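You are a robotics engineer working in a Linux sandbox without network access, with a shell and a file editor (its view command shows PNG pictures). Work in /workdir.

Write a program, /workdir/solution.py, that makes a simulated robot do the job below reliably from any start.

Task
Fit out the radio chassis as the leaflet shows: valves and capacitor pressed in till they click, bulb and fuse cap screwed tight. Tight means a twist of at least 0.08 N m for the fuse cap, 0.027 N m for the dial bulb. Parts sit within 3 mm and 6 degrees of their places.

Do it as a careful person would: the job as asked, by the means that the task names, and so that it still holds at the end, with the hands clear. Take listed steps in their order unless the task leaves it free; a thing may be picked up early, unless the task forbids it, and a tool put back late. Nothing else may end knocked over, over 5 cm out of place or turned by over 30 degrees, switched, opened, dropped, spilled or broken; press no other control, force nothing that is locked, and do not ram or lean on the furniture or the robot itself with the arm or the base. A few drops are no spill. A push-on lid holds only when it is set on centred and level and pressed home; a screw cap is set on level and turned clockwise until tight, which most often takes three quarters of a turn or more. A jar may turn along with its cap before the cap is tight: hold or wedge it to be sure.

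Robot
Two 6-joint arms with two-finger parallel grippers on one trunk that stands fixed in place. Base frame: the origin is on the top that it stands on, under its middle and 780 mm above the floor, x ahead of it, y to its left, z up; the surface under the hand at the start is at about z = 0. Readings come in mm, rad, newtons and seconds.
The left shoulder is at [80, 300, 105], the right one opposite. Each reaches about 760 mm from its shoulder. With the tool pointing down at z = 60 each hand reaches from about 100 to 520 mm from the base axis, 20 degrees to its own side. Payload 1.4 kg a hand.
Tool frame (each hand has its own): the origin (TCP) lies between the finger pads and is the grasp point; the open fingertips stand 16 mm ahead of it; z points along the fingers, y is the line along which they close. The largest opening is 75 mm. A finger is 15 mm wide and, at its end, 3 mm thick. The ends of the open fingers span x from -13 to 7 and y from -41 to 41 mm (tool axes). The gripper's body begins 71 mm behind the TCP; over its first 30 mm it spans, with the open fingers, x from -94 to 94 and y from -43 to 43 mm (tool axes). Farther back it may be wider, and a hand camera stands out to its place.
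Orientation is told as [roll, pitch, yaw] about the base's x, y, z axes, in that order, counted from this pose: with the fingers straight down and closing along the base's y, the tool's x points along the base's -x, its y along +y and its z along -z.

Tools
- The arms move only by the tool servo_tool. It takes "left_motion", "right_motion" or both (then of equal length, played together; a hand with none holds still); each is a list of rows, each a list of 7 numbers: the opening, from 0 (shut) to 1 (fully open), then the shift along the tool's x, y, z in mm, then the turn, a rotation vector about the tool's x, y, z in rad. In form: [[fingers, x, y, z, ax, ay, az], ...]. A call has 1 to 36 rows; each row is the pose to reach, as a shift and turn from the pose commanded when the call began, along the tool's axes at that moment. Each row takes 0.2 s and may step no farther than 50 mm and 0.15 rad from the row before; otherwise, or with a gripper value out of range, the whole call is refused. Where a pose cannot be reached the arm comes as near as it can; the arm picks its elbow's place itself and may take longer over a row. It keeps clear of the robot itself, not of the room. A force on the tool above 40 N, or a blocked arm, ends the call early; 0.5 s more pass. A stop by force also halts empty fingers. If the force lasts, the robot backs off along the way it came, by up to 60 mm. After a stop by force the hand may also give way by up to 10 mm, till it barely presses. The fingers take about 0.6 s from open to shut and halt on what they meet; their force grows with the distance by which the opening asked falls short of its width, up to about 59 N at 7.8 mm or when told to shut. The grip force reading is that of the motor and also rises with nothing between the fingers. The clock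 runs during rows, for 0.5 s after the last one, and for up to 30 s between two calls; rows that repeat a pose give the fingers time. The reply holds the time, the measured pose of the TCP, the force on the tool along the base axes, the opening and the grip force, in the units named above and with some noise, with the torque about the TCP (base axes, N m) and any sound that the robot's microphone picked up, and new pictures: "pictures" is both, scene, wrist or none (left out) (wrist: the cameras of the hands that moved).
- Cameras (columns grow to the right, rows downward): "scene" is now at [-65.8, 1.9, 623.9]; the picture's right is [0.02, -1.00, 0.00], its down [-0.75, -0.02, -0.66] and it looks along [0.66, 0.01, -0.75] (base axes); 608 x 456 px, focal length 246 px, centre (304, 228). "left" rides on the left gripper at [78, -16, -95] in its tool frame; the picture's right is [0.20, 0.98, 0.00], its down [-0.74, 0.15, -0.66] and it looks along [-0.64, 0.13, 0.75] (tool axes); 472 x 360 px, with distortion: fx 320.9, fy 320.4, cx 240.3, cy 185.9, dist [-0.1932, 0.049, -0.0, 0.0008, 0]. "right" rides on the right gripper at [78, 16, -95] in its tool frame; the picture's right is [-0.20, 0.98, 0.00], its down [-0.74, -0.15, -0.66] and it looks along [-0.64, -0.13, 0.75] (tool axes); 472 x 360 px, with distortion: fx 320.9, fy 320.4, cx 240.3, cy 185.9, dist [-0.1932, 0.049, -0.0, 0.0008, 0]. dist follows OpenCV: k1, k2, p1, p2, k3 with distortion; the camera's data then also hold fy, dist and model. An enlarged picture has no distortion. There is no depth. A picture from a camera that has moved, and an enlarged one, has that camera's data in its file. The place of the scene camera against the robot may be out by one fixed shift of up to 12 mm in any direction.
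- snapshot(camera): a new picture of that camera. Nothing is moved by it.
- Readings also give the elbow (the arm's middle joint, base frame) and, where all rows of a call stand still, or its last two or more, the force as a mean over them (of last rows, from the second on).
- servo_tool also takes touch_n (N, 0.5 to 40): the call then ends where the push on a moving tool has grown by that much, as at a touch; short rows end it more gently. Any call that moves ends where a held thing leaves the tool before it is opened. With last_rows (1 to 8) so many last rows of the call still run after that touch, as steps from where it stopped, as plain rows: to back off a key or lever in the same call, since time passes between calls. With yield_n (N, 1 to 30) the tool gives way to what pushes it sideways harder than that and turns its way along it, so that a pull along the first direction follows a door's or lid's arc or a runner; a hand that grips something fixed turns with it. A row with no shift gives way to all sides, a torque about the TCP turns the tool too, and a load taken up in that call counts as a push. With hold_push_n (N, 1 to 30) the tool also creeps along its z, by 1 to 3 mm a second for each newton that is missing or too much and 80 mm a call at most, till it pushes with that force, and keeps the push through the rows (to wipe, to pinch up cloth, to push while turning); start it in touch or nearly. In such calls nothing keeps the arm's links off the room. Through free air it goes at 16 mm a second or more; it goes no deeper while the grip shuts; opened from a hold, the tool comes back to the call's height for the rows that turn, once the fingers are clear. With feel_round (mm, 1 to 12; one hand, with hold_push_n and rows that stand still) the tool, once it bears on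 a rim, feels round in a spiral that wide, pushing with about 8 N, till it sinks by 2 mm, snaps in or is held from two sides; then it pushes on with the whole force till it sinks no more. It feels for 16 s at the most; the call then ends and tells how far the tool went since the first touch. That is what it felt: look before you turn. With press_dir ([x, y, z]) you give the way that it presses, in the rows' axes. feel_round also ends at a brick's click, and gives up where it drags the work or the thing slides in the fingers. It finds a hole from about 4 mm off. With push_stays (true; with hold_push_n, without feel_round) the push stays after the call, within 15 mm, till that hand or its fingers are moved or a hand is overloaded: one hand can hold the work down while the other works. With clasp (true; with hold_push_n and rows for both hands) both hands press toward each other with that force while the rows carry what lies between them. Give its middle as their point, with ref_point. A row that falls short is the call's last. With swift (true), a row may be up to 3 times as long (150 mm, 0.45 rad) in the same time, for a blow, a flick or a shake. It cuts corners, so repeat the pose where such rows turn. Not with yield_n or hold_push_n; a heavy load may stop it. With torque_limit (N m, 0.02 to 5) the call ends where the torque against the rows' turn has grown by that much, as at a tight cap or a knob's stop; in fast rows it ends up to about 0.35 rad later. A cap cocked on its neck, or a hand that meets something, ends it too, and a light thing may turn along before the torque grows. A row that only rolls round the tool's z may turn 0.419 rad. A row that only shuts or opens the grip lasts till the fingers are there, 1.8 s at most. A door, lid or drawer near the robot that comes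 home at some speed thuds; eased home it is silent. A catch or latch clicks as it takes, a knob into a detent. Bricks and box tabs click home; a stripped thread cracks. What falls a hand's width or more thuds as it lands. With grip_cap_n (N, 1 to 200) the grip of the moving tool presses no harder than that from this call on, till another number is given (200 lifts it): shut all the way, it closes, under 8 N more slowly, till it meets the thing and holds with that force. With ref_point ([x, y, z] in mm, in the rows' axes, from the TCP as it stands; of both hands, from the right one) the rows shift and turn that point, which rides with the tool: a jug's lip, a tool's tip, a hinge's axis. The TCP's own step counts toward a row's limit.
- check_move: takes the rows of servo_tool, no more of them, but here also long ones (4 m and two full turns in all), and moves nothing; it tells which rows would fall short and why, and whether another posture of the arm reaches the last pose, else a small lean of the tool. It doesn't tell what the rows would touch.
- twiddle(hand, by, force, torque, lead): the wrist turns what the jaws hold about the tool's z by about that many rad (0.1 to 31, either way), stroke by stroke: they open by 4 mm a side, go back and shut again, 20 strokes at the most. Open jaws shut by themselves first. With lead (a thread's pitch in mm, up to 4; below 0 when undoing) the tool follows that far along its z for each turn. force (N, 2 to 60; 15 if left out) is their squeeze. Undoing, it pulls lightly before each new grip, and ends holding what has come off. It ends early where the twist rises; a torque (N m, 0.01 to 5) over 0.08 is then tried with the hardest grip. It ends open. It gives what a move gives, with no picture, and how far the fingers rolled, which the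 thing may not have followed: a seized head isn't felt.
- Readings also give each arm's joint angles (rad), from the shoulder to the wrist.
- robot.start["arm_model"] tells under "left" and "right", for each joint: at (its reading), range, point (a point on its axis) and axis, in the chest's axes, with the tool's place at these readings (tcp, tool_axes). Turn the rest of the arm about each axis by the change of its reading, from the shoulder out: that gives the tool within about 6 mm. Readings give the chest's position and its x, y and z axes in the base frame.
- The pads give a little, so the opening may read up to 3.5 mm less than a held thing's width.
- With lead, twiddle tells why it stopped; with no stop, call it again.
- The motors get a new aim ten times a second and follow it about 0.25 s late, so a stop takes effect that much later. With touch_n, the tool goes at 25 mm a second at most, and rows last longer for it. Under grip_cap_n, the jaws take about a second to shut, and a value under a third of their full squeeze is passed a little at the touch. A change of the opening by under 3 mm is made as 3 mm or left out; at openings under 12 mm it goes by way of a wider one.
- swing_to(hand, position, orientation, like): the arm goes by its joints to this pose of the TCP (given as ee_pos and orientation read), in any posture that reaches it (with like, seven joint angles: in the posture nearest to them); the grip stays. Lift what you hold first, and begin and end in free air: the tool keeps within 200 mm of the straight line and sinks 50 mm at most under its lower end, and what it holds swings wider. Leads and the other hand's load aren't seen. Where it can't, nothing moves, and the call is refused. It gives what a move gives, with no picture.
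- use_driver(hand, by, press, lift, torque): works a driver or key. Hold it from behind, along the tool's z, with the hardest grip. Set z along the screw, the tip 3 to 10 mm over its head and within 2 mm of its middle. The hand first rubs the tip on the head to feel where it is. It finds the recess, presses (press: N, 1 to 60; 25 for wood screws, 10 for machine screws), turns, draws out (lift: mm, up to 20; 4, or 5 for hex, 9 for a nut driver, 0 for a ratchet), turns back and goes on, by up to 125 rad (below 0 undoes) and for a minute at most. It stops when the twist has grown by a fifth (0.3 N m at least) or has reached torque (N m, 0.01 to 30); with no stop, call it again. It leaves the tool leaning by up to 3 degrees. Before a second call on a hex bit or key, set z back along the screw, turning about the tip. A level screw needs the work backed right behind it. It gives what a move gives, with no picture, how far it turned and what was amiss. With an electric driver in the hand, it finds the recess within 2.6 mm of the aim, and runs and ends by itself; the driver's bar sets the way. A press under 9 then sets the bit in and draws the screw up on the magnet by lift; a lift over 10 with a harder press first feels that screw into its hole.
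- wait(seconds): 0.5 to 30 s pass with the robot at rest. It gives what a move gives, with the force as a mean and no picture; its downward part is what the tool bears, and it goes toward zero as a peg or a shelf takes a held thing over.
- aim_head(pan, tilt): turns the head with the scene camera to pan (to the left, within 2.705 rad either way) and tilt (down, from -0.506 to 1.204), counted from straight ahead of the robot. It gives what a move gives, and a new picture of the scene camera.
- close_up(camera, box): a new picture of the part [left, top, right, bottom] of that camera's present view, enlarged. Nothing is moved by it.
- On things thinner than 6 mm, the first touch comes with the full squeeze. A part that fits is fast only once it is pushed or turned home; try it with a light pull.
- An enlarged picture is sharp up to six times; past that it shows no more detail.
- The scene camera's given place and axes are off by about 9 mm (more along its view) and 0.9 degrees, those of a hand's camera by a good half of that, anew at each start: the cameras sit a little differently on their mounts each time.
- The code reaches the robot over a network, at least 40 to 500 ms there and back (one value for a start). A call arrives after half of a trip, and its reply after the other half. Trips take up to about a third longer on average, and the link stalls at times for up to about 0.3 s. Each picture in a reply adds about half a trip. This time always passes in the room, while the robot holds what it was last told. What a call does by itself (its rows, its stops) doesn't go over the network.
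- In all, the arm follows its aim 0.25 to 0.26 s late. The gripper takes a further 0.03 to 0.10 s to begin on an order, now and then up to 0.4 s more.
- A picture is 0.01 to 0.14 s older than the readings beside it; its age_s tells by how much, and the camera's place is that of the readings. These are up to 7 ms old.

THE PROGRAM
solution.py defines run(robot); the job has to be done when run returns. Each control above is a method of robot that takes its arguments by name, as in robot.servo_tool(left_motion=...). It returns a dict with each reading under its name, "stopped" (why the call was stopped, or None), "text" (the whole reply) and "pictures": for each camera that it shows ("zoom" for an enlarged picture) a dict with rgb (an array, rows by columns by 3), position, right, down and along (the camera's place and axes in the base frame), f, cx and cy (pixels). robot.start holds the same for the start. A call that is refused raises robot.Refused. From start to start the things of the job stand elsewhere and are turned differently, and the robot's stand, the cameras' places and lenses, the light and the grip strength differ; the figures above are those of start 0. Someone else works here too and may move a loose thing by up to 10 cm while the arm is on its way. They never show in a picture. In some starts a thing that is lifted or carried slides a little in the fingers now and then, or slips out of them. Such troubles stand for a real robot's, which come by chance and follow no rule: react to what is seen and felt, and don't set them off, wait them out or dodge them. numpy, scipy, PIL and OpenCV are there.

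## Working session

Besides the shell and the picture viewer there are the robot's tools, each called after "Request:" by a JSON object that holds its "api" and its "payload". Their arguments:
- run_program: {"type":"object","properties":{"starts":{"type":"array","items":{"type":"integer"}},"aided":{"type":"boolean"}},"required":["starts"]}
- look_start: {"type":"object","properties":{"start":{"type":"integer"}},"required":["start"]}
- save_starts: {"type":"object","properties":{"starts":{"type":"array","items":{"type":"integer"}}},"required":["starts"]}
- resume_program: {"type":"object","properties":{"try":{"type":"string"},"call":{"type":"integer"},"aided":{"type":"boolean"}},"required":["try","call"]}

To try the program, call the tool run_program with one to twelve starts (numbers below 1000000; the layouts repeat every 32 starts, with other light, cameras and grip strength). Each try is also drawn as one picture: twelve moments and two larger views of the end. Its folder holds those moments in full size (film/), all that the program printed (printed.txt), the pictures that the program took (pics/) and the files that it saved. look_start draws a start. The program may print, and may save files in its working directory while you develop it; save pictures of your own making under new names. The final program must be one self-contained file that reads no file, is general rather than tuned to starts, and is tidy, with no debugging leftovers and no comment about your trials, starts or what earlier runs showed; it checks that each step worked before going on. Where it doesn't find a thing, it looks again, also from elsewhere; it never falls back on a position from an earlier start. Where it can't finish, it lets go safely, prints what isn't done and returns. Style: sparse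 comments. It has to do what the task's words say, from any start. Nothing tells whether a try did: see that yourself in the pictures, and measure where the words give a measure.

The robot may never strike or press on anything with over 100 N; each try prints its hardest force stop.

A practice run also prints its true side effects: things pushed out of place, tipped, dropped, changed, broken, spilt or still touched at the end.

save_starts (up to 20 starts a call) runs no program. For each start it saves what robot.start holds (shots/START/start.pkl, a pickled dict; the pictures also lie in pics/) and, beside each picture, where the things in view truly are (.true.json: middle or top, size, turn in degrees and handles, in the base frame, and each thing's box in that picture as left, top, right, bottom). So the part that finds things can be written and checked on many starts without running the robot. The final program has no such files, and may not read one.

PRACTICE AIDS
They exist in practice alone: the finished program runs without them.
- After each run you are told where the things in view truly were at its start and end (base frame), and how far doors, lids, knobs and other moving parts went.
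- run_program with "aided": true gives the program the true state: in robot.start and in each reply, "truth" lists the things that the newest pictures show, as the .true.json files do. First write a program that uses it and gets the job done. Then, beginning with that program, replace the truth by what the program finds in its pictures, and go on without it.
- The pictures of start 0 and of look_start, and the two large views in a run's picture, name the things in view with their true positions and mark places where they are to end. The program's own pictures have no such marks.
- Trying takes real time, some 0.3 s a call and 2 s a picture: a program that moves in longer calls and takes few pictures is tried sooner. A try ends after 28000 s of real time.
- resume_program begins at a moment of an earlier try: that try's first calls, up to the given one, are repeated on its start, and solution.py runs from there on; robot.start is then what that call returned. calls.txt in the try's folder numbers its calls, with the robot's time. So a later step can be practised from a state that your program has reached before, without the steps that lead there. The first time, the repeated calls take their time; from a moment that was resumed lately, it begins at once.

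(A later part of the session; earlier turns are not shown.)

Request:
{"api": "run_program", "payload": {"starts": [3,8,4,7,13], "aided": true}}

```text
start 3: the program ran to its end; ended at 401 s after 216 calls; force stops 0; side effects: none; picture: runs/009_start3/film.png
truly, at the start (base frame, mm): radio chassis middle [384.0, 20.0, 59.0], turned -90.0 degrees; screening can middle [390.0, 235.0, 44.0], turned -90.0 degrees; screening can middle [368.0, -199.0, 44.0], turned 169.0 degrees; silver coil middle [405.0, 357.0, 37.0], turned 137.0 degrees; copper coil middle [422.0, -288.0, 37.0], turned -19.0 degrees; fuse cartridge middle [276.0, -166.0, 27.0], turned -63.0 degrees; small valve middle [254.0, 193.0, 16.0], turned -139.0 degrees; small valve middle [574.0, 262.0, 11.0], turned -28.0 degrees; small valve middle [448.0, 319.0, 20.0], turned 10.0 degrees; large valve middle [465.0, 235.0, 55.0], turned -90.0 degrees; red valve middle [451.0, -177.0, 24.0], turned 100.0 degrees; blue capacitor middle [425.0, -344.0, 24.0], turned -149.0 degrees; fuse cap middle [352.0, -309.0, 24.0], turned -168.0 degrees; dial bulb middle [504.0, -310.0, 17.0], turned 61.0 degrees; rechargeable battery middle [300.0, -440.0, 25.0], turned -71.0 degrees; number wheel middle [505.0, -470.0, 52.0], turned to 0.0 degrees (shut 0.0, open 270.0)
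truly, at the end (base frame, mm): radio chassis middle [384.0, 20.0, 59.0], turned -90.0 degrees; screening can middle [390.0, 235.0, 44.0], turned -90.0 degrees; screening can middle [219.0, 412.0, 35.0], turned -3.0 degrees; screening can middle [369.0, -199.0, 44.0], turned 169.0 degrees; silver coil middle [405.0, 357.0, 37.0], turned 137.0 degrees; copper coil middle [423.0, -288.0, 37.0], turned -19.0 degrees; fuse cartridge middle [436.0, -114.0, 88.0], turned -63.0 degrees; small valve middle [253.0, 193.0, 16.0], turned -138.0 degrees; small valve middle [574.0, 262.0, 11.0], turned -28.0 degrees; small valve middle [448.0, 319.0, 20.0], turned 10.0 degrees; large valve middle [465.0, 235.0, 55.0], turned -90.0 degrees; red valve middle [451.0, -176.0, 24.0], turned 100.0 degrees; blue capacitor middle [425.0, -344.0, 24.0], turned -149.0 degrees; fuse cap middle [353.0, -309.0, 24.0], turned -168.0 degrees; dial bulb middle [504.0, -310.0, 17.0], turned 61.0 degrees; radio board middle [390.0, 20.0, 9.0], turned -90.0 degrees
truly, parts that move: number wheel turns from 0 (shut) to 270 (open) degrees: 0 at the start, 0 to 0 on the way, 0 at the end

start 8: the program ran to its end; ended at 428 s after 203 calls; force stops 0; side effects: none; picture: runs/009_start8/film.png
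truly, at the start (base frame, mm): radio chassis middle [384.0, 20.0, 59.0], turned -90.0 degrees; screening can middle [390.0, 235.0, 44.0], turned -90.0 degrees; screening can middle [254.0, 266.0, 35.0], turned -127.0 degrees; screening can middle [360.0, -191.0, 44.0], turned 92.0 degrees; silver coil middle [357.0, 426.0, 28.0], turned -115.0 degrees; copper coil middle [485.0, -313.0, 37.0], turned -175.0 degrees; fuse cartridge middle [291.0, -196.0, 27.0], turned -75.0 degrees; small valve middle [258.0, 118.0, 15.0], turned 155.0 degrees; small valve middle [238.0, 365.0, 11.0], turned -160.0 degrees; small valve middle [311.0, 390.0, 19.0], turned 4.0 degrees; large valve middle [465.0, 235.0, 55.0], turned -90.0 degrees; red valve middle [465.0, -195.0, 49.0], turned -90.0 degrees; blue capacitor middle [449.0, -392.0, 15.0], turned -36.0 degrees; fuse cap middle [290.0, -330.0, 24.0], turned -78.0 degrees; rechargeable battery middle [300.0, -440.0, 25.0], turned -71.0 degrees; number wheel middle [505.0, -470.0, 52.0], turned to 0.0 degrees (shut 0.0, open 270.0)
truly, at the end (base frame, mm): radio chassis middle [384.0, 20.0, 59.0], turned -90.0 degrees; screening can middle [390.0, 235.0, 44.0], turned -90.0 degrees; screening can middle [254.0, 266.0, 35.0], turned -127.0 degrees; screening can middle [360.0, -191.0, 44.0], turned 92.0 degrees; silver coil middle [357.0, 426.0, 28.0], turned -115.0 degrees; copper coil middle [351.0, -23.0, 85.0], turned -180.0 degrees; fuse cartridge middle [291.0, -196.0, 27.0], turned -75.0 degrees; small valve middle [257.0, 118.0, 15.0], turned 157.0 degrees; small valve middle [238.0, 365.0, 11.0], turned -160.0 degrees; small valve middle [311.0, 390.0, 19.0], turned 4.0 degrees; large valve middle [465.0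, 235.0, 55.0], turned -90.0 degrees; red valve middle [465.0, -195.0, 49.0], turned -90.0 degrees; blue capacitor middle [449.0, -392.0, 15.0], turned -36.0 degrees; fuse cap middle [290.0, -330.0, 24.0], turned -78.0 degrees; dial bulb middle [523.0, -328.0, 8.0], turned -13.0 degrees; radio board middle [390.0, 20.0, 9.0], turned -90.0 degrees
truly, parts that move: number wheel turns from 0 (shut) to 270 (open) degrees: 0 at the start, 0 to 0 on the way, 0 at the end

start 4: the program ran to its end; ended at 423 s after 237 calls; force stops 0; side effects: none; picture: runs/009_start4/film.png
truly, at the start (base frame, mm): radio chassis middle [384.0, -80.0, 59.0], turned -90.0 degrees; screening can middle [390.0, 135.0, 44.0], turned -90.0 degrees; screening can middle [426.0, 291.0, 44.0], turned -146.0 degrees; screening can middle [360.0, -290.0, 44.0], turned 10.0 degrees; silver coil middle [372.0, 324.0, 28.0], turned 115.0 degrees; copper coil middle [218.0, -377.0, 28.0], turned -49.0 degrees; fuse cartridge middle [297.0, -289.0, 27.0], turned 116.0 degrees; small valve middle [253.0, 115.0, 15.0], turned -172.0 degrees; small valve middle [257.0, 252.0, 16.0], turned 142.0 degrees; small valve middle [281.0, 344.0, 11.0], turned -180.0 degrees; large valve middle [463.0, 115.0, 28.0], turned -77.0 degrees; red valve middle [465.0, -295.0, 49.0], turned -90.0 degrees; blue capacitor middle [475.0, -376.0, 24.0], turned 134.0 degrees; radio board middle [390.0, -80.0, 9.0], turned -90.0 degrees; rechargeable battery middle [300.0, -540.0, 25.0], turned -71.0 degrees; radio leaflet middle [605.0, -80.0, 133.0], turned -90.0 degrees
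truly, at the end (base frame, mm): radio chassis middle [385.0, -79.0, 59.0], turned -90.0 degrees; screening can middle [391.0, 135.0, 44.0], turned -90.0 degrees; screening can middle [427.0, 291.0, 44.0], turned -145.0 degrees; screening can middle [352.0, -179.0, 92.0], turned 41.0 degrees; silver coil middle [372.0, 324.0, 28.0], turned 115.0 degrees; copper coil middle [218.0, -377.0, 28.0], turned -49.0 degrees; fuse cartridge middle [298.0, -289.0, 27.0], turned 116.0 degrees; small valve middle [253.0, 117.0, 15.0], turned 147.0 degrees; small valve middle [256.0, 252.0, 16.0], turned 141.0 degrees; small valve middle [281.0, 344.0, 11.0], turned -180.0 degrees; large valve middle [464.0, 116.0, 28.0], turned -77.0 degrees; red valve middle [466.0, -295.0, 49.0], turned -90.0 degrees; blue capacitor middle [476.0, -376.0, 24.0], turned 134.0 degrees; fuse cap middle [294.0, -487.0, 15.0], turned 19.0 degrees; dial bulb middle [267.0, -443.0, 11.0], turned 161.0 degrees; radio board middle [391.0, -80.0, 9.0], turned -90.0 degrees

start 7: the program ran to its end; ended at 340 s after 204 calls; force stops 0; side effects: none; picture: runs/009_start7/film.png
truly, at the start (base frame, mm): radio chassis middle [384.0, 20.0, 59.0], turned -90.0 degrees; screening can middle [374.0, 237.0, 44.0], turned 145.0 degrees; screening can middle [350.0, -195.0, 44.0], turned 105.0 degrees; silver coil middle [548.0, 345.0, 13.0], turned -134.0 degrees; copper coil middle [462.0, -386.0, 28.0], turned 78.0 degrees; fuse cartridge middle [292.0, -178.0, 27.0], turned -6.0 degrees; small valve middle [246.0, 136.0, 11.0], turned -159.0 degrees; small valve middle [327.0, 420.0, 11.0], turned 72.0 degrees; small valve middle [487.0, 452.0, 11.0], turned 72.0 degrees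; large valve middle [465.0, 235.0, 55.0], turned -90.0 degrees; red valve middle [412.0, -194.0, 24.0], turned 160.0 degrees; blue capacitor middle [499.0, -303.0, 24.0], turned 108.0 degrees; fuse cap middle [353.0, -325.0, 24.0], turned 3.0 degrees; dial bulb middle [262.0, -382.0, 8.0], turned -113.0 degrees; rechargeable battery middle [300.0, -440.0, 25.0], turned -71.0 degrees; number wheel middle [505.0, -470.0, 52.0], turned to 0.0 degrees (shut 0.0, open 270.0)
truly, at the end (base frame, mm): radio chassis middle [383.0, 20.0, 59.0], turned -90.0 degrees; screening can middle [374.0, 237.0, 44.0], turned 145.0 degrees; screening can middle [196.0, 397.0, 35.0], turned 109.0 degrees; screening can middle [350.0, -195.0, 44.0], turned 105.0 degrees; silver coil middle [548.0, 345.0, 13.0], turned -134.0 degrees; small valve middle [246.0, 136.0, 11.0], turned -159.0 degrees; small valve middle [327.0, 420.0, 11.0], turned 72.0 degrees; small valve middle [487.0, 452.0, 11.0], turned 72.0 degrees; large valve middle [465.0, 235.0, 55.0], turned -90.0 degrees; red valve middle [412.0, -194.0, 24.0], turned 160.0 degrees; blue capacitor middle [499.0, -303.0, 24.0], turned 108.0 degrees; fuse cap middle [434.0, -115.0, 84.0], turned 46.0 degrees; radio board middle [390.0, 20.0, 9.0], turned -90.0 degrees; radio leaflet middle [605.0, 20.0, 133.0], turned -90.0 degrees; battery middle [240.0, -440.0, 25.0], turned -48.0 degrees; rechargeable battery middle [300.0, -485.0, 25.0], turned -180.0 degrees
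truly, parts that move: number wheel turns from 0 (shut) to 270 (open) degrees: 0 at the start, 0 to 0 on the way, 0 at the end

start 13: the program ran to its end; ended at 387 s after 210 calls; force stops 0; side effects: none; picture: runs/009_start13/film.png
truly, at the start (base frame, mm): radio chassis middle [384.0, 70.0, 59.0], turned -90.0 degrees; screening can middle [390.0, 271.0, 44.0], turned 106.0 degrees; screening can middle [379.0, 366.0, 44.0], turned 179.0 degrees; screening can middle [390.0, -145.0, 44.0], turned -90.0 degrees; silver coil middle [557.0, 388.0, 13.0], turned 97.0 degrees; copper coil middle [221.0, -154.0, 13.0], turned 54.0 degrees; fuse cartridge middle [322.0, -124.0, 27.0], turned -39.0 degrees; small valve middle [258.0, 182.0, 16.0], turned 151.0 degrees; small valve middle [249.0, 339.0, 15.0], turned 142.0 degrees; large valve middle [465.0, 285.0, 55.0], turned -90.0 degrees; red valve middle [465.0, -145.0, 49.0], turned -90.0 degrees; blue capacitor middle [427.0, -319.0, 21.0], turned -126.0 degrees; fuse cap middle [333.0, -334.0, 15.0], turned -166.0 degrees; dial bulb middle [274.0, -231.0, 17.0], turned -79.0 degrees; rechargeable battery middle [300.0, -390.0, 25.0], turned -71.0 degrees; number wheel middle [505.0, -420.0, 52.0], turned to 0.0 degrees (shut 0.0, open 270.0)
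truly, at the end (base frame, mm): radio chassis middle [383.0, 70.0, 59.0], turned -90.0 degrees; screening can middle [390.0, 271.0, 44.0], turned 106.0 degrees; screening can middle [379.0, 366.0, 44.0], turned 179.0 degrees; screening can middle [390.0, -145.0, 44.0], turned -90.0 degrees; silver coil middle [557.0, 388.0, 13.0], turned 97.0 degrees; copper coil middle [221.0, -154.0, 13.0], turned 54.0 degrees; fuse cartridge middle [322.0, -124.0, 27.0], turned -39.0 degrees; small valve middle [257.0, 182.0, 16.0], turned 150.0 degrees; small valve middle [261.0, 483.0, 11.0], turned -124.0 degrees; small valve middle [247.0, 341.0, 14.0], turned 131.0 degrees; large valve middle [465.0, 285.0, 55.0], turned -90.0 degrees; red valve middle [465.0, -145.0, 49.0], turned -90.0 degrees; dial bulb middle [382.0, -75.0, 74.0], turned 177.0 degrees; radio board middle [390.0, 70.0, 9.0], turned -90.0 degrees; radio leaflet middle [605.0, 70.0, 133.0], turned -90.0 degrees; battery middle [240.0, -390.0, 25.0], turned -48.0 degrees
truly, parts that move: number wheel turns from 0 (shut) to 270 (open) degrees: 0 at the start, 0 to 0 on the way, 0 at the end
```

```bash
cd /workdir; cat > n.sh <<'E'
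#!/bin/sh
# n.sh run pattern : notes of a run
grep -E "${2:-.}" runs/$1/notes.txt | sed -e 's/stopped in row //' -e 's/ (right hand)//' -e 's/ (left hand)//' -e 's/  */ /g' | cut -c1-${W:-230}
E
chmod +x n.sh; ./n.sh 009_start3 'TRY|sink|left |Error|line'; ./n.sh 009_start8 'TRY|sink|left |Error|line'; ./n.sh 009_start4 'TRY|sink|left |Error|line'
```

```text
8 sight left 0.73 982 [-3.32 2.84 7.93]
10 sight left 0.73 1020 [4.05 0.45 3.16]
12 sight left 0.73 888 [-0.95 0.3 0.05]
14 sight left 0.66 679 [ 2.33 0.37 -1.59]
16 sight left 0.67 572 [1.73 0.53 1.27]
18 sight left 0.67 988 [-0.71 0.02 -2.31]
20 sight left 0.75 868 [-0. 0.05 0.31]
22 sight left 0.79 840 [-0.36 -1.41 -0.72]
24 sight left 0.77 788 [ 0.31 -0.79 0.53]
75 TRY feel (1.2, 0) IN from [ 1.18 0.44 20.65] to [1.26 1.05 9.75] t=21 [([0.3, 0.9, 12.5], -63.0, 2)] | F [2.5, 0.2, 11.3] M [-0.04, 0.06, 0.11] o 11.6 g 53 
82 TRY feel (-1.2, 0.6) IN from [-1.35 0.06 23.06] to [-1.42 2.54 16.77] t=21 [([-2.7, 0.9, 19.5], -64.0, 1)] | F [-4.7, -1.9, 7.7] M [-0.02, -0.08, 0.0] o 11.6 g 53 
89 TRY feel (0, -1.2) OUT from [-2.02 -0.64 20.34] to [-1.51 1.08 17.3 ] t=21 [([-3.7, 0.9, 19.5], -63.0, 1)] | F [3.7, 0.0, 12.7] M [0.05, 0.1, 0.02] o 11.6 g 53 
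96 TRY feel (-1.8, -1) OUT from [-2.39 -1.47 21.35] to [-2.51 1.8 17.74] t=21 [([-3.7, 0.9, 19.5], -64.0, 1)] | F [-3.3, -3.5, 3.7] M [0.08, -0.04, 0.04] o 11.6 g 53 
104 TRY spiral (1.2, 0) IN from [-1.07 0.2 19.03] to [ 0.67 1.39 15.29] calls 1 t=10 [([0.3, 1.9, 16.5], -63.0, 2)] | F [1.2, 0.8, 3.1] M [0.0, 0.02, 0.01] o 11.6 g 53 
113 TRY spiral (-1.2, 0.6) IN from [-1.41 1.27 21.64] to [ 1.79 0.69 16.72] calls 2 t=14 [([0.3, 1.9, 17.5], -64.0, 2)] | F [3.1, 1.7, 3.7] M [-0.05, 0.04, 0.02] o 11.6 g 53 
123 TRY spiral (0, -1.2) IN from [-1.52 -2.72 20.6 ] to [ 1.94 -0.13 13.72] calls 3 t=19 [([0.3, 1.9, 15.5], -63.0, 1)] | F [-5.0, -2.7, -0.4] M [-0.01, -0.06, -0.02] o 11.6 g 53 
133 TRY spiral (-1.8, -1) IN from [-2.85 -0.98 20.99] to [ 1.55 1.15 13.14] calls 3 t=19 [([0.3, 1.9, 15.5], -64.0, 1)] | F [-1.6, -1.1, 1.6] M [0.0, -0.07, -0.03] o 11.6 g 53 
141 TRY posspiral (1.2, 0) IN from [-0.27 -0.51 20.31] to [ 1.79 0.82 16.29] calls 1 t=10 [([0.3, 0.9, 17.5], -64.0, 2)] | F [0.0, -0.7, 1.1] M [0.04, -0.01, -0.04] o 11.6 g 53 
151 TRY posspiral (-1.2, 0.6) OUT from [-2.49 1.08 20.11] to [-0.16 0.87 17.61] calls 3 t=19 [([-1.7, 1.9, 19.5], -63.0, 2)] | F [1.0, -0.1, 7.9] M [-0.03, 0.08, -0.04] o 11.6 g 53 
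160 TRY posspiral (0, -1.2) IN from [-0.89 -1.51 21.32] to [ 2.15 0.51 16.55] calls 2 t=15 [([0.3, 0.9, 17.5], -64.0, 1)] | F [4.4, 3.6, 5.5] M [-0.03, 0.04, 0.02] o 11.6 g 53 
170 TRY posspiral (-1.8, -1) OUT from [-2.78 -1.67 19.82] to [ 0.24 -0.65 17.73] calls 3 t=19 [([-1.7, -0.1, 19.5], -64.0, 2)] | F [0.0, 0.3, 3.8] M [-0.05, 0.07, -0.02] o 11.6 g 54 
177 TRY tilt (1.2, 0) IN from [-0.48 -0.54 18.58] to [ 1.61 -0.71 16.78] t=8 [([0.3, -0.1, 19.5], -64.0, 2)] | F [-1.6, -0.7, 11.6] M [-0.05, -0.01, -0.01] o 11.6 g 53 
184 TRY tilt (-1.2, 0.6) OUT from [-3.66 0.14 21.5 ] to [-1.35 -1.93 17.61] t=7 [([-1.7, -2.1, 19.5], -64.0, 2)] | F [-0.6, -0.5, 7.4] M [-0.02, 0.1, 0.01] o 11.6 g 54 
191 TRY tilt (0, -1.2) OUT from [-2.46 -1.18 21.62] to [-1.26 -1.61 17.29] t=7 [([-2.7, -1.1, 19.5], -63.0, 2)] | F [0.7, 0.6, 11.9] M [-0.01, 0.08, -0.04] o 11.6 g 53 
198 TRY tilt (-1.8, -1) OUT from [-3.94 -1.07 20.46] to [-2.82 -1.37 17.35] t=7 [([-3.7, -0.1, 19.5], -64.0, 1)] | F [1.0, 0.2, 11.1] M [-0.04, 0.15, -0.01] o 11.6 g 53 
206 TRY spiral (0, 0) IN from [-1.06 0.19 21.83] to [ 1.37 0.57 15.76] calls 1 t=10 [([0.3, 1.9, 16.5], -63.0, 2)] | F [1.8, 0.4, 4.4] M [-0.06, 0.02, -0.01] o 11.6 g 53 
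208 sink [ 1.69 0.28 13.48] [([0.3, 1.9, 15.5], -63.0, 2)] | F [-5.2, -2.9, 0.7] M [-0.03, -0.12, -0.01] o 11.6 g 53 
210 sink [ 1.88 -0.42 12.5 ] [([0.3, 1.9, 14.5], -63.0, 2)] | F [-6.7, -2.4, 5.8] M [-0.02, -0.09, -0.05] o 11.6 g 53 
212 sink [ 1.68 0.16 10.02] [([0.3, 1.9, 12.5], -63.0, 2)] | F [-4.6, -2.6, 10.7] M [0.0, -0.05, 0.0] o 11.6 g 53 
216 left [([0.3, 1.9, 12.5], -63.0, 2)]
8 sight left 0.79 954 [-6.88 3.65 -3.6 ]
10 sight left 0.76 1022 [ 2.86 -2.58 0.36]
12 sight left 0.8 903 [1.79 1.58 1.05]
14 sight left 0.72 629 [-0.21 0.28 -0.84]
16 sight left 0.72 605 [-2.47 0.05 1.45]
18 sight left 0.79 863 [1.45 0.34 0.42]
20 sight left 0.83 844 [ 0.34 -0.62 -0.75]
22 sight left 0.81 796 [ 0.92 -1.08 -0.25]
72 TRY spiral (1.2, 0) IN from [ 0.79 -0.15 9.56] to [ 0.45 0.34 -1.61] calls 1 t=12 [([-0.2, 0.3, -0.5], 180.0, 1)] | F [0.2, 1.4, 5.6] M [0.06, 0.14, -0.01] o 25.2 g 55 
80 TRY spiral (-1.2, 0.6) IN from [-2.26 -1.11 8.67] to [ 0.09 0.9 -0.74] calls 1 t=12 [([-0.2, 0.3, -0.5], 180.0, 1)] | F [3.2, 3.6, 4.0] M [0.03, 0.03, 0.0] o 25.2 g 55 
88 TRY spiral (0, -1.2) IN from [-0.21 -0.92 7.76] to [ 0.64 -0.36 -1.36] calls 1 t=12 [([-0.2, 0.3, -0.5], 180.0, 1)] | F [-2.7, -2.3, 1.1] M [-0.02, 0.0, 0.0] o 25.2 g 55 
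98 TRY spiral (-1.8, -1) IN from [-3.31 -1.56 9.97] to [ 0.24 0.56 -0.79] calls 3 t=22 [([-0.2, 0.3, -0.5], 180.0, 1)] | F [0.6, 1.2, 3.3] M [0.05, 0.04, 0.04] o 25.2 g 55 
105 TRY posspiral (1.2, 0) IN from [0.81 0.2 9.85] to [ 0.36 -0.44 1.83] t=7 [([-0.2, 0.3, 1.5], -180.0, 0)] | F [2.5, 2.9, 1.3] M [-0.07, -0.01, -0.04] o 25.2 g 55 
112 TRY posspiral (-1.2, 0.6) IN from [-1.51 0.75 10.09] to [-0.35 1.13 4.09] t=7 [([-1.2, 0.3, 4.5], 180.0, 1)] | F [0.4, -0.5, 1.5] M [0.01, 0.09, 0.07] o 25.2 g 54 
119 TRY posspiral (0, -1.2) IN from [-0.23 -1.35 12.4 ] to [ 0.83 -0.42 4.32] t=7 [([-1.2, 0.3, 4.5], 180.0, 1)] | F [2.8, 2.6, 1.6] M [0.01, 0.07, 0.02] o 25.2 g 55 
129 TRY posspiral (-1.8, -1) OUT from [-3.29 -2.1 10.73] to [-2.36 -0.87 7.41] calls 3 t=22 [([-3.2, -0.7, 8.5], -180.0, 0)] | F [-0.7, -0.2, 9.7] M [-0.1, 0.17, 0.0] o 25.2 g 54 
136 TRY tilt (1.2, 0) OUT from [-0.88 -1.44 9.18] to [ 2.09 -3.58 6.86] t=9 [([0.8, -2.7, 8.5], 180.0, 2)] | F [0.3, 1.8, 14.5] M [-0.16, 0.15, -0.06] o 25.2 g 55 
143 TRY tilt (-1.2, 0.6) OUT from [-2.84 -0.1 9.07] to [-0.53 -1.55 7.03] t=9 [([-1.2, -1.7, 8.5], 180.0, 1)] | F [1.2, 1.1, 14.2] M [-0.21, 0.14, -0.06] o 25.2 g 55 
150 TRY tilt (0, -1.2) OUT from [-1.14 -1.82 10.44] to [ 0.42 -3.06 6.64] t=9 [([-0.2, -2.7, 8.5], -180.0, 1)] | F [-3.7, -1.8, 10.3] M [-0.18, 0.12, -0.04] o 25.2 g 55 
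157 TRY tilt (-1.8, -1) OUT from [-3.57 -2.58 9.75] to [-3.38 -2.04 7.08] t=9 [([-3.2, -2.7, 8.5], 180.0, 1)] | F [0.8, 1.2, 13.1] M [-0.13, 0.17, -0.04] o 25.2 g 55 
164 TRY feel (1.2, 0) IN from [-0.03 -1.14 8.66] to [-1.1 1.16 -1.62] t=23 [([-1.2, 1.3, -0.5], -180.0, 2)] | F [-2.1, -6.3, 6.2] M [0.07, 0.03, 0.06] o 25.2 g 54 
171 TRY feel (-1.2, 0.6) OUT from [-2.08 -1.55 8.79] to [-3.59 0.41 7.17] t=23 [([-4.2, 0.3, 9.5], 179.0, 2)] | F [1.6, -0.5, 11.6] M [-0.1, 0.15, -0.05] o 25.2 g 55 
178 TRY feel (0, -1.2) IN from [-1.65 -1.42 10.7 ] to [ 0.49 -0.6 -0.54] t=18 [([-0.2, 0.3, -0.5], 180.0, 1)] | F [-0.5, -0.9, 0.6] M [0.0, 0.01, 0.01] o 25.2 g 55 2: it sank and bears again, or is held from two sides 
185 TRY feel (-1.8, -1) OUT from [-2.91 -2.48 10.14] to [-3.8 -1.02 7.48] t=23 [([-4.2, -0.7, 9.5], 179.0, 2)] | F [-1.8, -6.0, 4.2] M [0.13, 0.0, 0.03] o 25.2 g 55 
193 TRY spiral (0, 0) IN from [-0.4 -2.31 8.92] to [-0.02 0.35 -1.23] calls 1 t=12 [([0.8, 0.3, -0.5], -180.0, 0)] | F [1.4, 1.6, 4.5] M [-0.05, 0.13, 0.01] o 25.2 g 55 
195 sink [ 0.87 -0.34 -1.2 ] [([-0.2, 0.3, -0.5], -180.0, 1)] | F [-0.3, 0.0, 4.1] M [0.0, 0.01, -0.01] o 25.2 g 55 
197 sink [ 0.76 -0.36 -1.57] [([-0.2, 0.3, -0.5], -180.0, 1)] | F [0.9, 2.4, 10.6] M [-0.09, 0.14, -0.05] o 25.2 g 55 
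199 sink [ 1.01 -0.67 -2.06] [([-0.2, 0.3, -0.5], -179.0, 1)] | F [-4.7, -3.0, 6.7] M [-0.07, 0.04, -0.04] o 25.2 g 55 
203 left [([0.8, 0.3, -0.5], -180.0, 0)]
8 sight left 0.62 987 [10.14 4.46 4.29]
10 sight left 0.62 952 [ 2.1 -0.17 0.5 ]
12 sight left 0.63 858 [1.77 1.99 0.23]
14 sight left 0.6 427 [-1.75 4.1 -1.39]
16 sight left 0.6 975 [ 1.48 2.56 -1.12]
18 sight left 0.64 973 [ 3.03 -0.04 -0.3 ]
20 sight left 0.7 818 [ 1.16 -2.16 -0.63]
22 sight left 0.67 879 [-0.29 -1.12 -0.01]
78 TRY spiral (1.2, 0) OUT from [1.88 0.1 9.25] to [ 3.64 -0.26 8.85] calls 3 t=18 [([3.8, 0.7, 8.5], 41.0, 1)] | F [-2.1, -0.1, -0.7] M [-0.05, -0.06, -0.02] o 31.8 g 52 
86 TRY spiral (-1.2, 0.6) IN from [-3.95 -0.51 9.26] to [-2.08 0.35 2.75] calls 1 t=9 [([-0.2, 0.7, 2.5], 41.0, 0)] | F [1.8, 0.7, 0.9] M [-0.05, 0.04, -0.03] o 31.8 g 52 
94 TRY spiral (0, -1.2) IN from [-0.43 -0.97 9.77] to [-0.16 -0.4 -0.36] calls 1 t=9 [([-0.2, 0.7, -0.5], 41.0, 1)] | F [-4.3, -1.0, 0.5] M [0.01, 0.07, 0.02] o 31.8 g 51 
104 TRY spiral (-1.8, -1) OUT from [-4.57 -1.41 9.04] to [-1.61 -2.25 8.58] calls 3 t=18 [([-1.2, -1.3, 8.5], 41.0, 1)] | F [-2.2, 0.2, 0.6] M [-0.05, -0.04, 0.02] o 31.8 g 52 
114 TRY posspiral (1.2, 0) OUT from [-0.79 -0.1 9.13] to [1.6 1.34 7.27] calls 3 t=19 [([1.8, 1.7, 8.5], 42.0, 1)] | F [-2.2, -0.9, 12.2] M [-0.08, 0.34, 0.01] o 31.8 g 52 
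121 TRY posspiral (-1.2, 0.6) IN from [-0.79 0.25 11.05] to [-1. 0.11 3.85] t=4 [([-0.2, 0.7, 4.5], 42.0, 0)] | F [-0.6, -0.3, 1.4] M [-0.06, 0.03, 0.0] o 31.8 g 52 
130 TRY posspiral (0, -1.2) IN from [-1.77 -1.43 9.76] to [-1.45 -0.8 1.79] calls 2 t=14 [([-0.2, 0.7, 1.5], 42.0, 1)] | F [-1.1, 0.5, -1.5] M [-0.06, 0.01, 0.02] o 31.8 g 52 
140 TRY posspiral (-1.8, -1) IN from [-3.74 -1.15 9.47] to [-1.16 -0.55 2.23] calls 3 t=19 [([-0.2, 0.7, 2.5], 42.0, 0)] | F [2.6, 2.0, 0.2] M [0.0, -0.05, -0.03] o 31.8 g 52 
147 TRY tilt (1.2, 0) OUT from [-0.03 -0.69 9.02] to [-1.57 2.66 6.87] t=7 [([-0.2, 3.7, 8.5], 42.0, 1)] | F [-3.4, -1.9, 21.1] M [-0.34, 0.57, -0.07] o 31.8 g 51 
154 TRY tilt (-1.2, 0.6) OUT from [-3.86 -0.92 9.54] to [-4.46 0.94 7.69] t=7 [([-3.2, 2.7, 8.5], 42.0, 1)] | F [-4.7, -2.3, 16.6] M [-0.3, 0.47, -0.01] o 31.8 g 51 
161 TRY tilt (0, -1.2) OUT from [-0.77 -2.76 9.17] to [-2.5 -0.62 6.89] t=7 [([-1.2, -0.3, 8.5], 42.0, 2)] | F [-5.3, -3.0, 17.4] M [-0.21, 0.24, -0.08] o 31.8 g 51 
168 TRY tilt (-1.8, -1) OUT from [-3.87 -1.97 9.48] to [-5.16 0.1 6.8 ] t=7 [([-3.2, 1.7, 8.5], 42.0, 1)] | F [-4.5, -2.3, 19.8] M [-0.38, 0.42, 0.0] o 31.8 g 51 
175 TRY feel (1.2, 0) OUT from [ 0.19 -1.41 10.73] to [ 1.2 -0.52 8.07] t=20 [([1.8, 1.7, 8.5], 43.0, 1)] | F [-4.4, -0.4, 6.5] M [-0.16, 0.21, -0.12] o 31.8 g 51 
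182 TRY feel (-1.2, 0.6) IN from [-3.25 -0.65 9.87] to [-0.91 0.15 -0.28] t=9 [([1.8, 0.7, -0.5], 42.0, 1)] | F [1.2, 0.7, 2.6] M [-0.04, 0.07, 0.05] o 31.8 g 51 2: it sank and bears again, or is held from two sides 
189 TRY feel (0, -1.2) IN from [-0.66 -1.22 10.28] to [ 0.13 -0.36 -1.24] t=21 [([0.8, 1.7, -0.5], 42.0, 1)] | F [-5.9, -2.3, 7.2] M [0.0, 0.22, -0.04] o 31.8 g 51 
196 TRY feel (-1.8, -1) OUT from [-3.26 -1.27 10.49] to [-3.13 1.39 7.11] t=20 [([-1.2, 0.7, 8.5], 42.0, 3)] | F [-3.6, -3.2, 10.3] M [-0.14, 0.0, 0.01] o 31.8 g 51 
206 TRY spiral (0, 0) OUT from [-2.4 -1. 10.09] to [ 1.8 -0.45 8.55] calls 3 t=18 [([2.8, 1.7, 8.5], 43.0, 1)] | F [-3.7, -0.8, 1.7] M [-0.09, 0.03, -0.04] o 31.8 g 51 
213 TRY feel (0, 0) OUT from [-0.55 -0.4 10.11] to [-0.77 1.31 8.41] t=20 [([0.8, 0.7, 9.5], 41.0, 2)] | F [-2.0, -2.3, 7.8] M [-0.1, 0.2, 0.07] o 31.8 g 51 
220 TRY tilt (0, 0) OUT from [-1.42 -0.22 9.98] to [-3.1 1.87 6.71] t=7 [([-1.2, 4.7, 8.5], 43.0, 1)] | F [-5.3, -1.2, 17.7] M [-0.36, 0.37, -0.07] o 31.8 g 51 
227 TRY feel (0, 0) IN from [-1.64 -1.26 10.64] to [-1.52 0.58 -0.25] t=19 [([1.8, 0.7, -0.5], 42.0, 1)] | F [2.0, 0.6, 3.3] M [0.01, 0.08, -0.02] o 31.8 g 51 2: it sank and bears again, or is held from two sides 
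229 sink [-1.29 0.39 -0.75] [([1.8, 0.7, -0.5], 42.0, 0)] | F [-1.4, -0.2, 5.2] M [-0.07, 0.02, 0.0] o 31.8 g 51 
231 sink [-1.2 0.26 -1.38] [([1.8, 0.7, -0.5], 42.0, 0)] | F [-0.5, 0.3, 13.5] M [-0.18, 0.14, -0.01] o 31.8 g 51 
233 sink [-1.35 0.73 -1.37] [([1.8, 0.7, -0.5], 42.0, 1)] | F [-0.9, -1.6, 13.4] M [-0.27, 0.28, 0.01] o 31.8 g 51 
237 left [([1.8, 0.7, -0.5], 41.0, 0)]
```

```bash
cd /workdir && ./n.sh 009_start7 | tail -n +33; ./n.sh 009_start13 | tail -n +33
```

```text
60 confirm 0.8 [ 0.13 1.22 -0.34] [ 0.35 -0.03 0. ]
62 at [ 0.14 -0.44 -0.46] | F [-1.3, -0.9, 0.6] M [-0.02, 0.01, 0.01] o 24.9 g 0 
65 in hand 0.76 [0.09 0.36 0.15] [-0.06 -0.44 0. ] | F [0.9, -0.5, -2.9] M [0.02, -0.01, 0.02] o 11.5 g 58 
68 high 0.89 tool err [0.42 0.91 0.65] part 0.78 slid [-0.24 0.02 0.35] 0.5 deg FOOT [ 1.42 1.39 34.19] [-0.01 -0.01]
71 hover 0.87 tool err [ 0.35 -0.15 -0.51] part 0.78 slid [-0.09 0.11 0.1 ] 0.4 deg FOOT [-1.16 -0.1 28. ] [ 0. -0.01]
77 TRY spiral (0, 0) IN from [-0.69 -0.38 21.12] to [ 1.48 1.04 13.85] calls 2 t=13 [([0.3, 0.9, 15.5], -21.0, 1)] | F [2.2, 0.9, 2.8] M [-0.02, 0.0, -0.01] o 11.5 g 58 
79 sink [ 1.36 1.01 10.88] [([-0.7, 0.9, 12.5], -21.0, 1)] | F [-1.7, -0.6, 4.0] M [0.03, -0.06, 0.03] o 11.5 g 58 
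81 sink [1.31 1.26 6.68] [([-0.7, 0.9, 9.5], -21.0, 1)] | F [1.8, -0.9, 9.5] M [-0.01, 0.0, -0.01] o 11.5 g 58 
83 sink [1.21 1.14 2.2 ] [([-0.7, 0.9, 5.5], -21.0, 0)] | F [-2.2, -1.3, 9.2] M [0.01, -0.06, 0.02] o 11.5 g 58 
87 left [([-0.7, 0.9, 5.5], -21.0, 1)]
87 fuse cap right level 0 cost 0.5 tilt 20
89 confirm 0.88 [ 1.44 -0.38 0.57] [ 0.11 -0.08 0. ]
91 at [ 0. 0.34 -0.61] | F [-0.6, -1.4, 2.2] M [0.0, 0.08, 0.01] o 38.6 g 0 
94 in hand 0.8 [0.43 0.2 0.59] [ 1.15 2.85 -0.02] | F [-2.3, 0.5, -2.4] M [-0.02, -0.04, 0.03] o 26.0 g 58 
97 high 0.87 tool err [ 0.44 -0.65 0.25] part 0.73 slid [-0.2 0.03 0.32] 0.8 deg FOOT [ 0.03 -0.04 51.87] [-0.01 -0.02]
100 hover 0.85 tool err [ 0.6 -0.89 -0.38] part 0.81 slid [-0.42 -0.12 0.37] 2.2 deg FOOT [ 0.18 -1.46 27.72] [-0.04 -0. ]
105 TRY spiral (0, 0) IN from [-1.21 -0.39 19.68] to [ 1.11 0.42 14.02] calls 1 t=9 [([-1.7, -0.1, 17.5], 45.0, 0)] | F [1.9, 0.7, 4.4] M [-0.35, 0.11, 0.03] o 25.2 g 58 
107 sink [ 1.52 -0.1 13.83] [([-1.7, -0.1, 17.5], 45.0, 0)] | F [-5.8, -2.6, -0.1] M [-0.02, -0.04, 0.0] o 25.2 g 58 
108 strokes cost 1.9 tilt 10 deg 120 [ 0.42 0.6 1.16 1.3 0.14 1.03 0.47 0.6 1.16 1.29 -0.15 -1. ]
110 opened [([-1.7, -0.1, 17.5], 45.0, 0)]
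118 stroke 1 grip 15/14 open 26.0 limit 0.050 turned -119 dz -1.4 [([-1.7, -0.1, 16.5], -76.0, 0)] | F [-7.2, -3.9, 0.6] M [-0.02, 0.01, 0.07] o 25.8 g 13 
125 stroke 2 grip 15/11 open 26.0 limit 0.050 turned -119 dz -1.7 [([-1.7, -0.1, 16.5], 164.0, 0)] | F [-8.0, -3.8, -0.5] M [0.02, -0.2, 0.08] o 26.0 g 10 
132 stroke 3 grip 15/11 open 26.3 limit 0.050 turned -119 dz -1.6 [([-1.7, -0.1, 15.5], 44.0, 0)] | F [-6.8, -3.2, -0.4] M [-0.02, -0.05, 0.07] o 26.0 g 10 
139 stroke 4 grip 15/16 open 26.0 limit 0.050 turned -119 dz -0.9 [([-1.7, -0.1, 14.5], -76.0, 0)] | F [1.6, 2.1, 3.3] M [-0.09, 0.08, 0.09] o 25.8 g 15 
146 stroke 5 grip 15/13 open 26.0 limit 0.050 turned -119 dz -1.1 [([-1.7, -0.1, 14.5], 165.0, 0)] | F [4.2, 1.3, 5.6] M [-0.01, 0.0, 0.04] o 26.0 g 12 
153 stroke 6 grip 15/16 open 26.0 limit 0.050 turned -119 dz -1.2 [([-1.7, -0.1, 13.5], 45.0, 0)] | F [-4.0, -3.4, 0.8] M [0.01, 0.09, 0.11] o 26.0 g 16 
160 stroke 7 grip 15/12 open 26.3 limit 0.050 turned -119 dz -1.4 [([-1.7, -0.1, 12.5], -75.0, 0)] | F [1.6, 1.2, 3.7] M [0.06, -0.18, 0.07] o 26.0 g 12 
167 stroke 8 grip 15/12 open 26.3 limit 0.050 turned -119 dz -1.4 [([-1.7, -0.1, 12.5], 167.0, 0)] | F [-4.5, -1.6, 1.2] M [0.09, -0.08, 0.05] o 26.3 g 12 
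174 stroke 9 grip 15/15 open 26.3 limit 0.050 turned -101 dz -0.7 [([-1.7, -0.1, 11.5], 66.0, 0)] | F [-0.5, 0.3, -0.5] M [-0.06, 0.02, -0.05] o 26.0 g 16 21: the torque grew by the amount asked 
181 stroke 10 grip 25/22 open 26.0 limit 0.100 turned -14 dz -0.3 [([-1.7, -0.1, 11.5], 52.0, 0)] | F [-4.0, -2.4, -0.4] M [-0.03, 0.03, -0.11] o 25.8 g 21 4: the torque grew by the amount asked 
187 stroke 11 grip 30/26 open 26.3 limit 0.200 turned -9 dz -0.0 [([-1.7, -0.1, 11.5], 46.0, 0)] | F [-2.4, -1.5, 0.2] M [-0.08, -0.05, -0.11] o 26.3 g 26 3: the torque grew by the amount asked 
193 stroke 12 grip 50/46 open 25.8 limit 0.400 turned -2 dz -0.4 [([-1.7, -0.1, 11.5], 47.0, 0)] | F [1.5, 1.2, 0.6] M [-0.15, -0.13, -0.12] o 25.8 g 46 3: the torque grew by the amount asked 
199 stroke 13 grip 200/58 open 25.8 limit 1.000 turned -57 dz -0.2 [([-1.7, -0.1, 11.5], 46.0, 0)] | F [4.0, 2.3, 2.8] M [-0.07, -0.01, 0.13] o 25.5 g 58 14: the torque grew by the amount asked 
204 end [([-1.7, 0.9, 11.5], 46.0, 0)]
60 at [-0.72 -0.39 1.78] | F [2.1, 0.9, 3.5] M [0.03, -0.03, 0.05] o 27.1 g 0 
63 in hand 0.83 [ 0.23 -2.36 1.5 ] [-0.14 0.66 0.25] | F [0.3, -0.4, -2.4] M [-0.04, -0.04, 0.02] o 14.7 g 21 
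66 in hand 0.9 [-0.5 -0.04 -0.21] [0.44 0.7 0. ] | F [-1.3, 0.0, -0.8] M [0.01, 0.0, 0.02] o 14.7 g 21 
69 down [1.17 1.03 0.72] [-0.01 -0.01 1. ] | F [0.6, 0.0, 2.9] M [-0.11, 0.05, 0.07] o 14.7 g 21 
72 stood [([1.0, 3.0, 0.2], -153.0, 0)]
72 bulb right level 0 cost 1.2 tilt 20
74 confirm 0.89 [-0.44 0.43 0.36] [-0.01 0.08 -0. ]
76 at [-0.93 -0.21 0.26] | F [-0.5, -0.6, 1.2] M [-0.02, 0.01, -0.02] o 27.8 g 0 
79 in hand 0.96 [-0.41 0.82 1.33] [-0.15 0.43 -0. ] | F [-1.2, -0.9, -2.3] M [0.01, -0.03, -0.01] o 14.5 g 21 
82 high 0.74 tool err [ 0.81 0.93 -0.08] part 0.9 slid [-0.25 -0.08 0.3 ] 0.6 deg FOOT [ 0.95 0.64 23.68] [-0.02 -0.01]
85 hover 0.73 tool err [ 0.57 0.64 -0.36] part 0.93 slid [-0.16 -0.03 0.17] 0.2 deg FOOT [ 1.67 0.76 18.69] [-0.01 -0.01]
90 TRY spiral (0, 0) IN from [-1.51 -0.4 10.53] to [-0.76 0.69 4.42] calls 1 t=9 [([-0.4, 1.0, 5.5], -169.0, 0)] | F [-3.4, -2.5, 2.1] M [0.0, -0.01, 0.01] o 14.5 g 21 
92 sink [-0.44 0.49 4.52] [([-0.4, 1.0, 5.5], -170.0, 0)] | F [-4.3, -3.2, 0.5] M [0.06, -0.04, -0.06] o 14.5 g 21 
93 strokes cost 1.5 tilt 0 deg 120 [ 0.5 0.42 1.46 1.26 -0.01 1.72 0.64 0.64 1.12 1.38 -0.01 -0.24]
95 opened [([-0.4, 1.0, 5.5], -170.0, 0)]
103 stroke 1 grip 8/7 open 15.0 limit 0.020 turned -120 dz -1.5 [([-0.4, 1.0, 4.5], 69.0, 0)] | F [5.8, 1.3, 4.1] M [-0.11, 0.04, 0.07] o 15.0 g 8 
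110 stroke 2 grip 8/7 open 15.0 limit 0.020 turned -119 dz -1.5 [([-0.4, 1.0, 3.5], -48.0, 0)] | F [3.3, 1.6, 5.4] M [-0.1, 0.0, 0.05] o 15.0 g 7 
117 stroke 3 grip 8/6 open 15.0 limit 0.020 turned -119 dz -1.2 [([-0.4, 1.0, 3.5], -167.0, 0)] | F [-0.7, 0.0, 2.4] M [-0.01, -0.12, 0.06] o 15.0 g 7 
124 stroke 4 grip 8/7 open 15.0 limit 0.020 turned -120 dz -1.4 [([-0.4, 1.0, 2.5], 72.0, 0)] | F [4.7, 3.1, 4.9] M [-0.08, 0.02, 0.04] o 15.0 g 7 
131 stroke 5 grip 8/7 open 15.0 limit 0.020 turned -119 dz -1.5 [([-0.4, 1.0, 2.5], -45.0, 0)] | F [-6.5, -2.0, 0.2] M [0.0, -0.02, 0.06] o 15.2 g 8 
138 stroke 6 grip 8/6 open 15.0 limit 0.020 turned -120 dz -1.2 [([-0.4, 1.0, 1.5], -166.0, 0)] | F [6.2, 3.1, 5.2] M [-0.15, 0.04, 0.06] o 15.2 g 7 
145 stroke 7 grip 8/12 open 14.5 limit 0.020 turned -119 dz -1.2 [([-0.4, 1.0, 0.5], 76.0, 0)] | F [5.3, 3.6, 6.6] M [-0.2, 0.09, 0.05] o 14.5 g 12 
152 stroke 8 grip 8/7 open 15.0 limit 0.020 turned -119 dz -1.8 [([-0.4, 1.0, 0.5], -44.0, 0)] | F [4.6, 2.9, 6.3] M [-0.12, 0.07, 0.06] o 15.0 g 7 
159 stroke 9 grip 8/9 open 14.7 limit 0.020 turned -120 dz -1.4 [([-0.4, 1.0, -0.5], -164.0, 0)] | F [3.6, 1.5, 6.2] M [-0.13, 0.09, 0.09] o 14.7 g 9 
166 stroke 10 grip 8/7 open 15.0 limit 0.020 turned -14 dz -0.5 [([-0.4, 1.0, -0.5], -178.0, 0)] | F [-0.5, -0.6, 0.0] M [-0.05, 0.01, -0.07] o 15.0 g 7 4: the torque grew by the amount asked 
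172 stroke 11 grip 10/13 open 14.5 limit 0.040 turned -7 dz 0.0 [([-0.4, 1.0, -0.5], 179.0, 0)] | F [1.3, 0.8, 2.1] M [-0.01, -0.06, -0.06] o 14.5 g 13 3: the torque grew by the amount asked 
178 stroke 12 grip 15/11 open 14.7 limit 0.080 turned -9 dz -0.3 [([-0.4, 1.0, -0.5], 178.0, 0)] | F [3.3, 2.9, 2.8] M [-0.04, 0.07, -0.02] o 14.7 g 12 3: the torque grew by the amount asked 
184 stroke 13 grip 30/30 open 14.5 limit 0.200 turned -10 dz -0.2 [([-0.4, 1.0, -0.5], 177.0, 0)] | F [0.8, 0.6, 0.1] M [-0.04, 0.03, 0.0] o 14.5 g 29 3: the torque grew by the amount asked 
190 stroke 14 grip 200/55 open 14.0 limit 0.500 turned -117 dz -1.6 [([-0.4, 1.0, -0.5], 176.0, 1)] | F [5.9, 3.5, 5.9] M [-0.14, 0.13, 0.37] o 14.3 g 55 
197 stroke 15 grip 200/55 open 14.0 limit 0.500 turned -118 dz -1.7 [([-0.4, 1.0, -0.5], 176.0, 0)] | F [1.0, 0.1, 4.1] M [-0.12, 0.02, 0.38] o 14.3 g 55 
204 stroke 16 grip 200/55 open 14.0 limit 0.500 turned -118 dz -1.3 [([-0.4, 1.0, -0.5], 176.0, 0)] | F [-3.6, -1.6, -0.4] M [-0.09, 0.02, 0.4] o 14.3 g 55 
210 end [([-0.4, 1.0, -0.5], 177.0, 0)]
```

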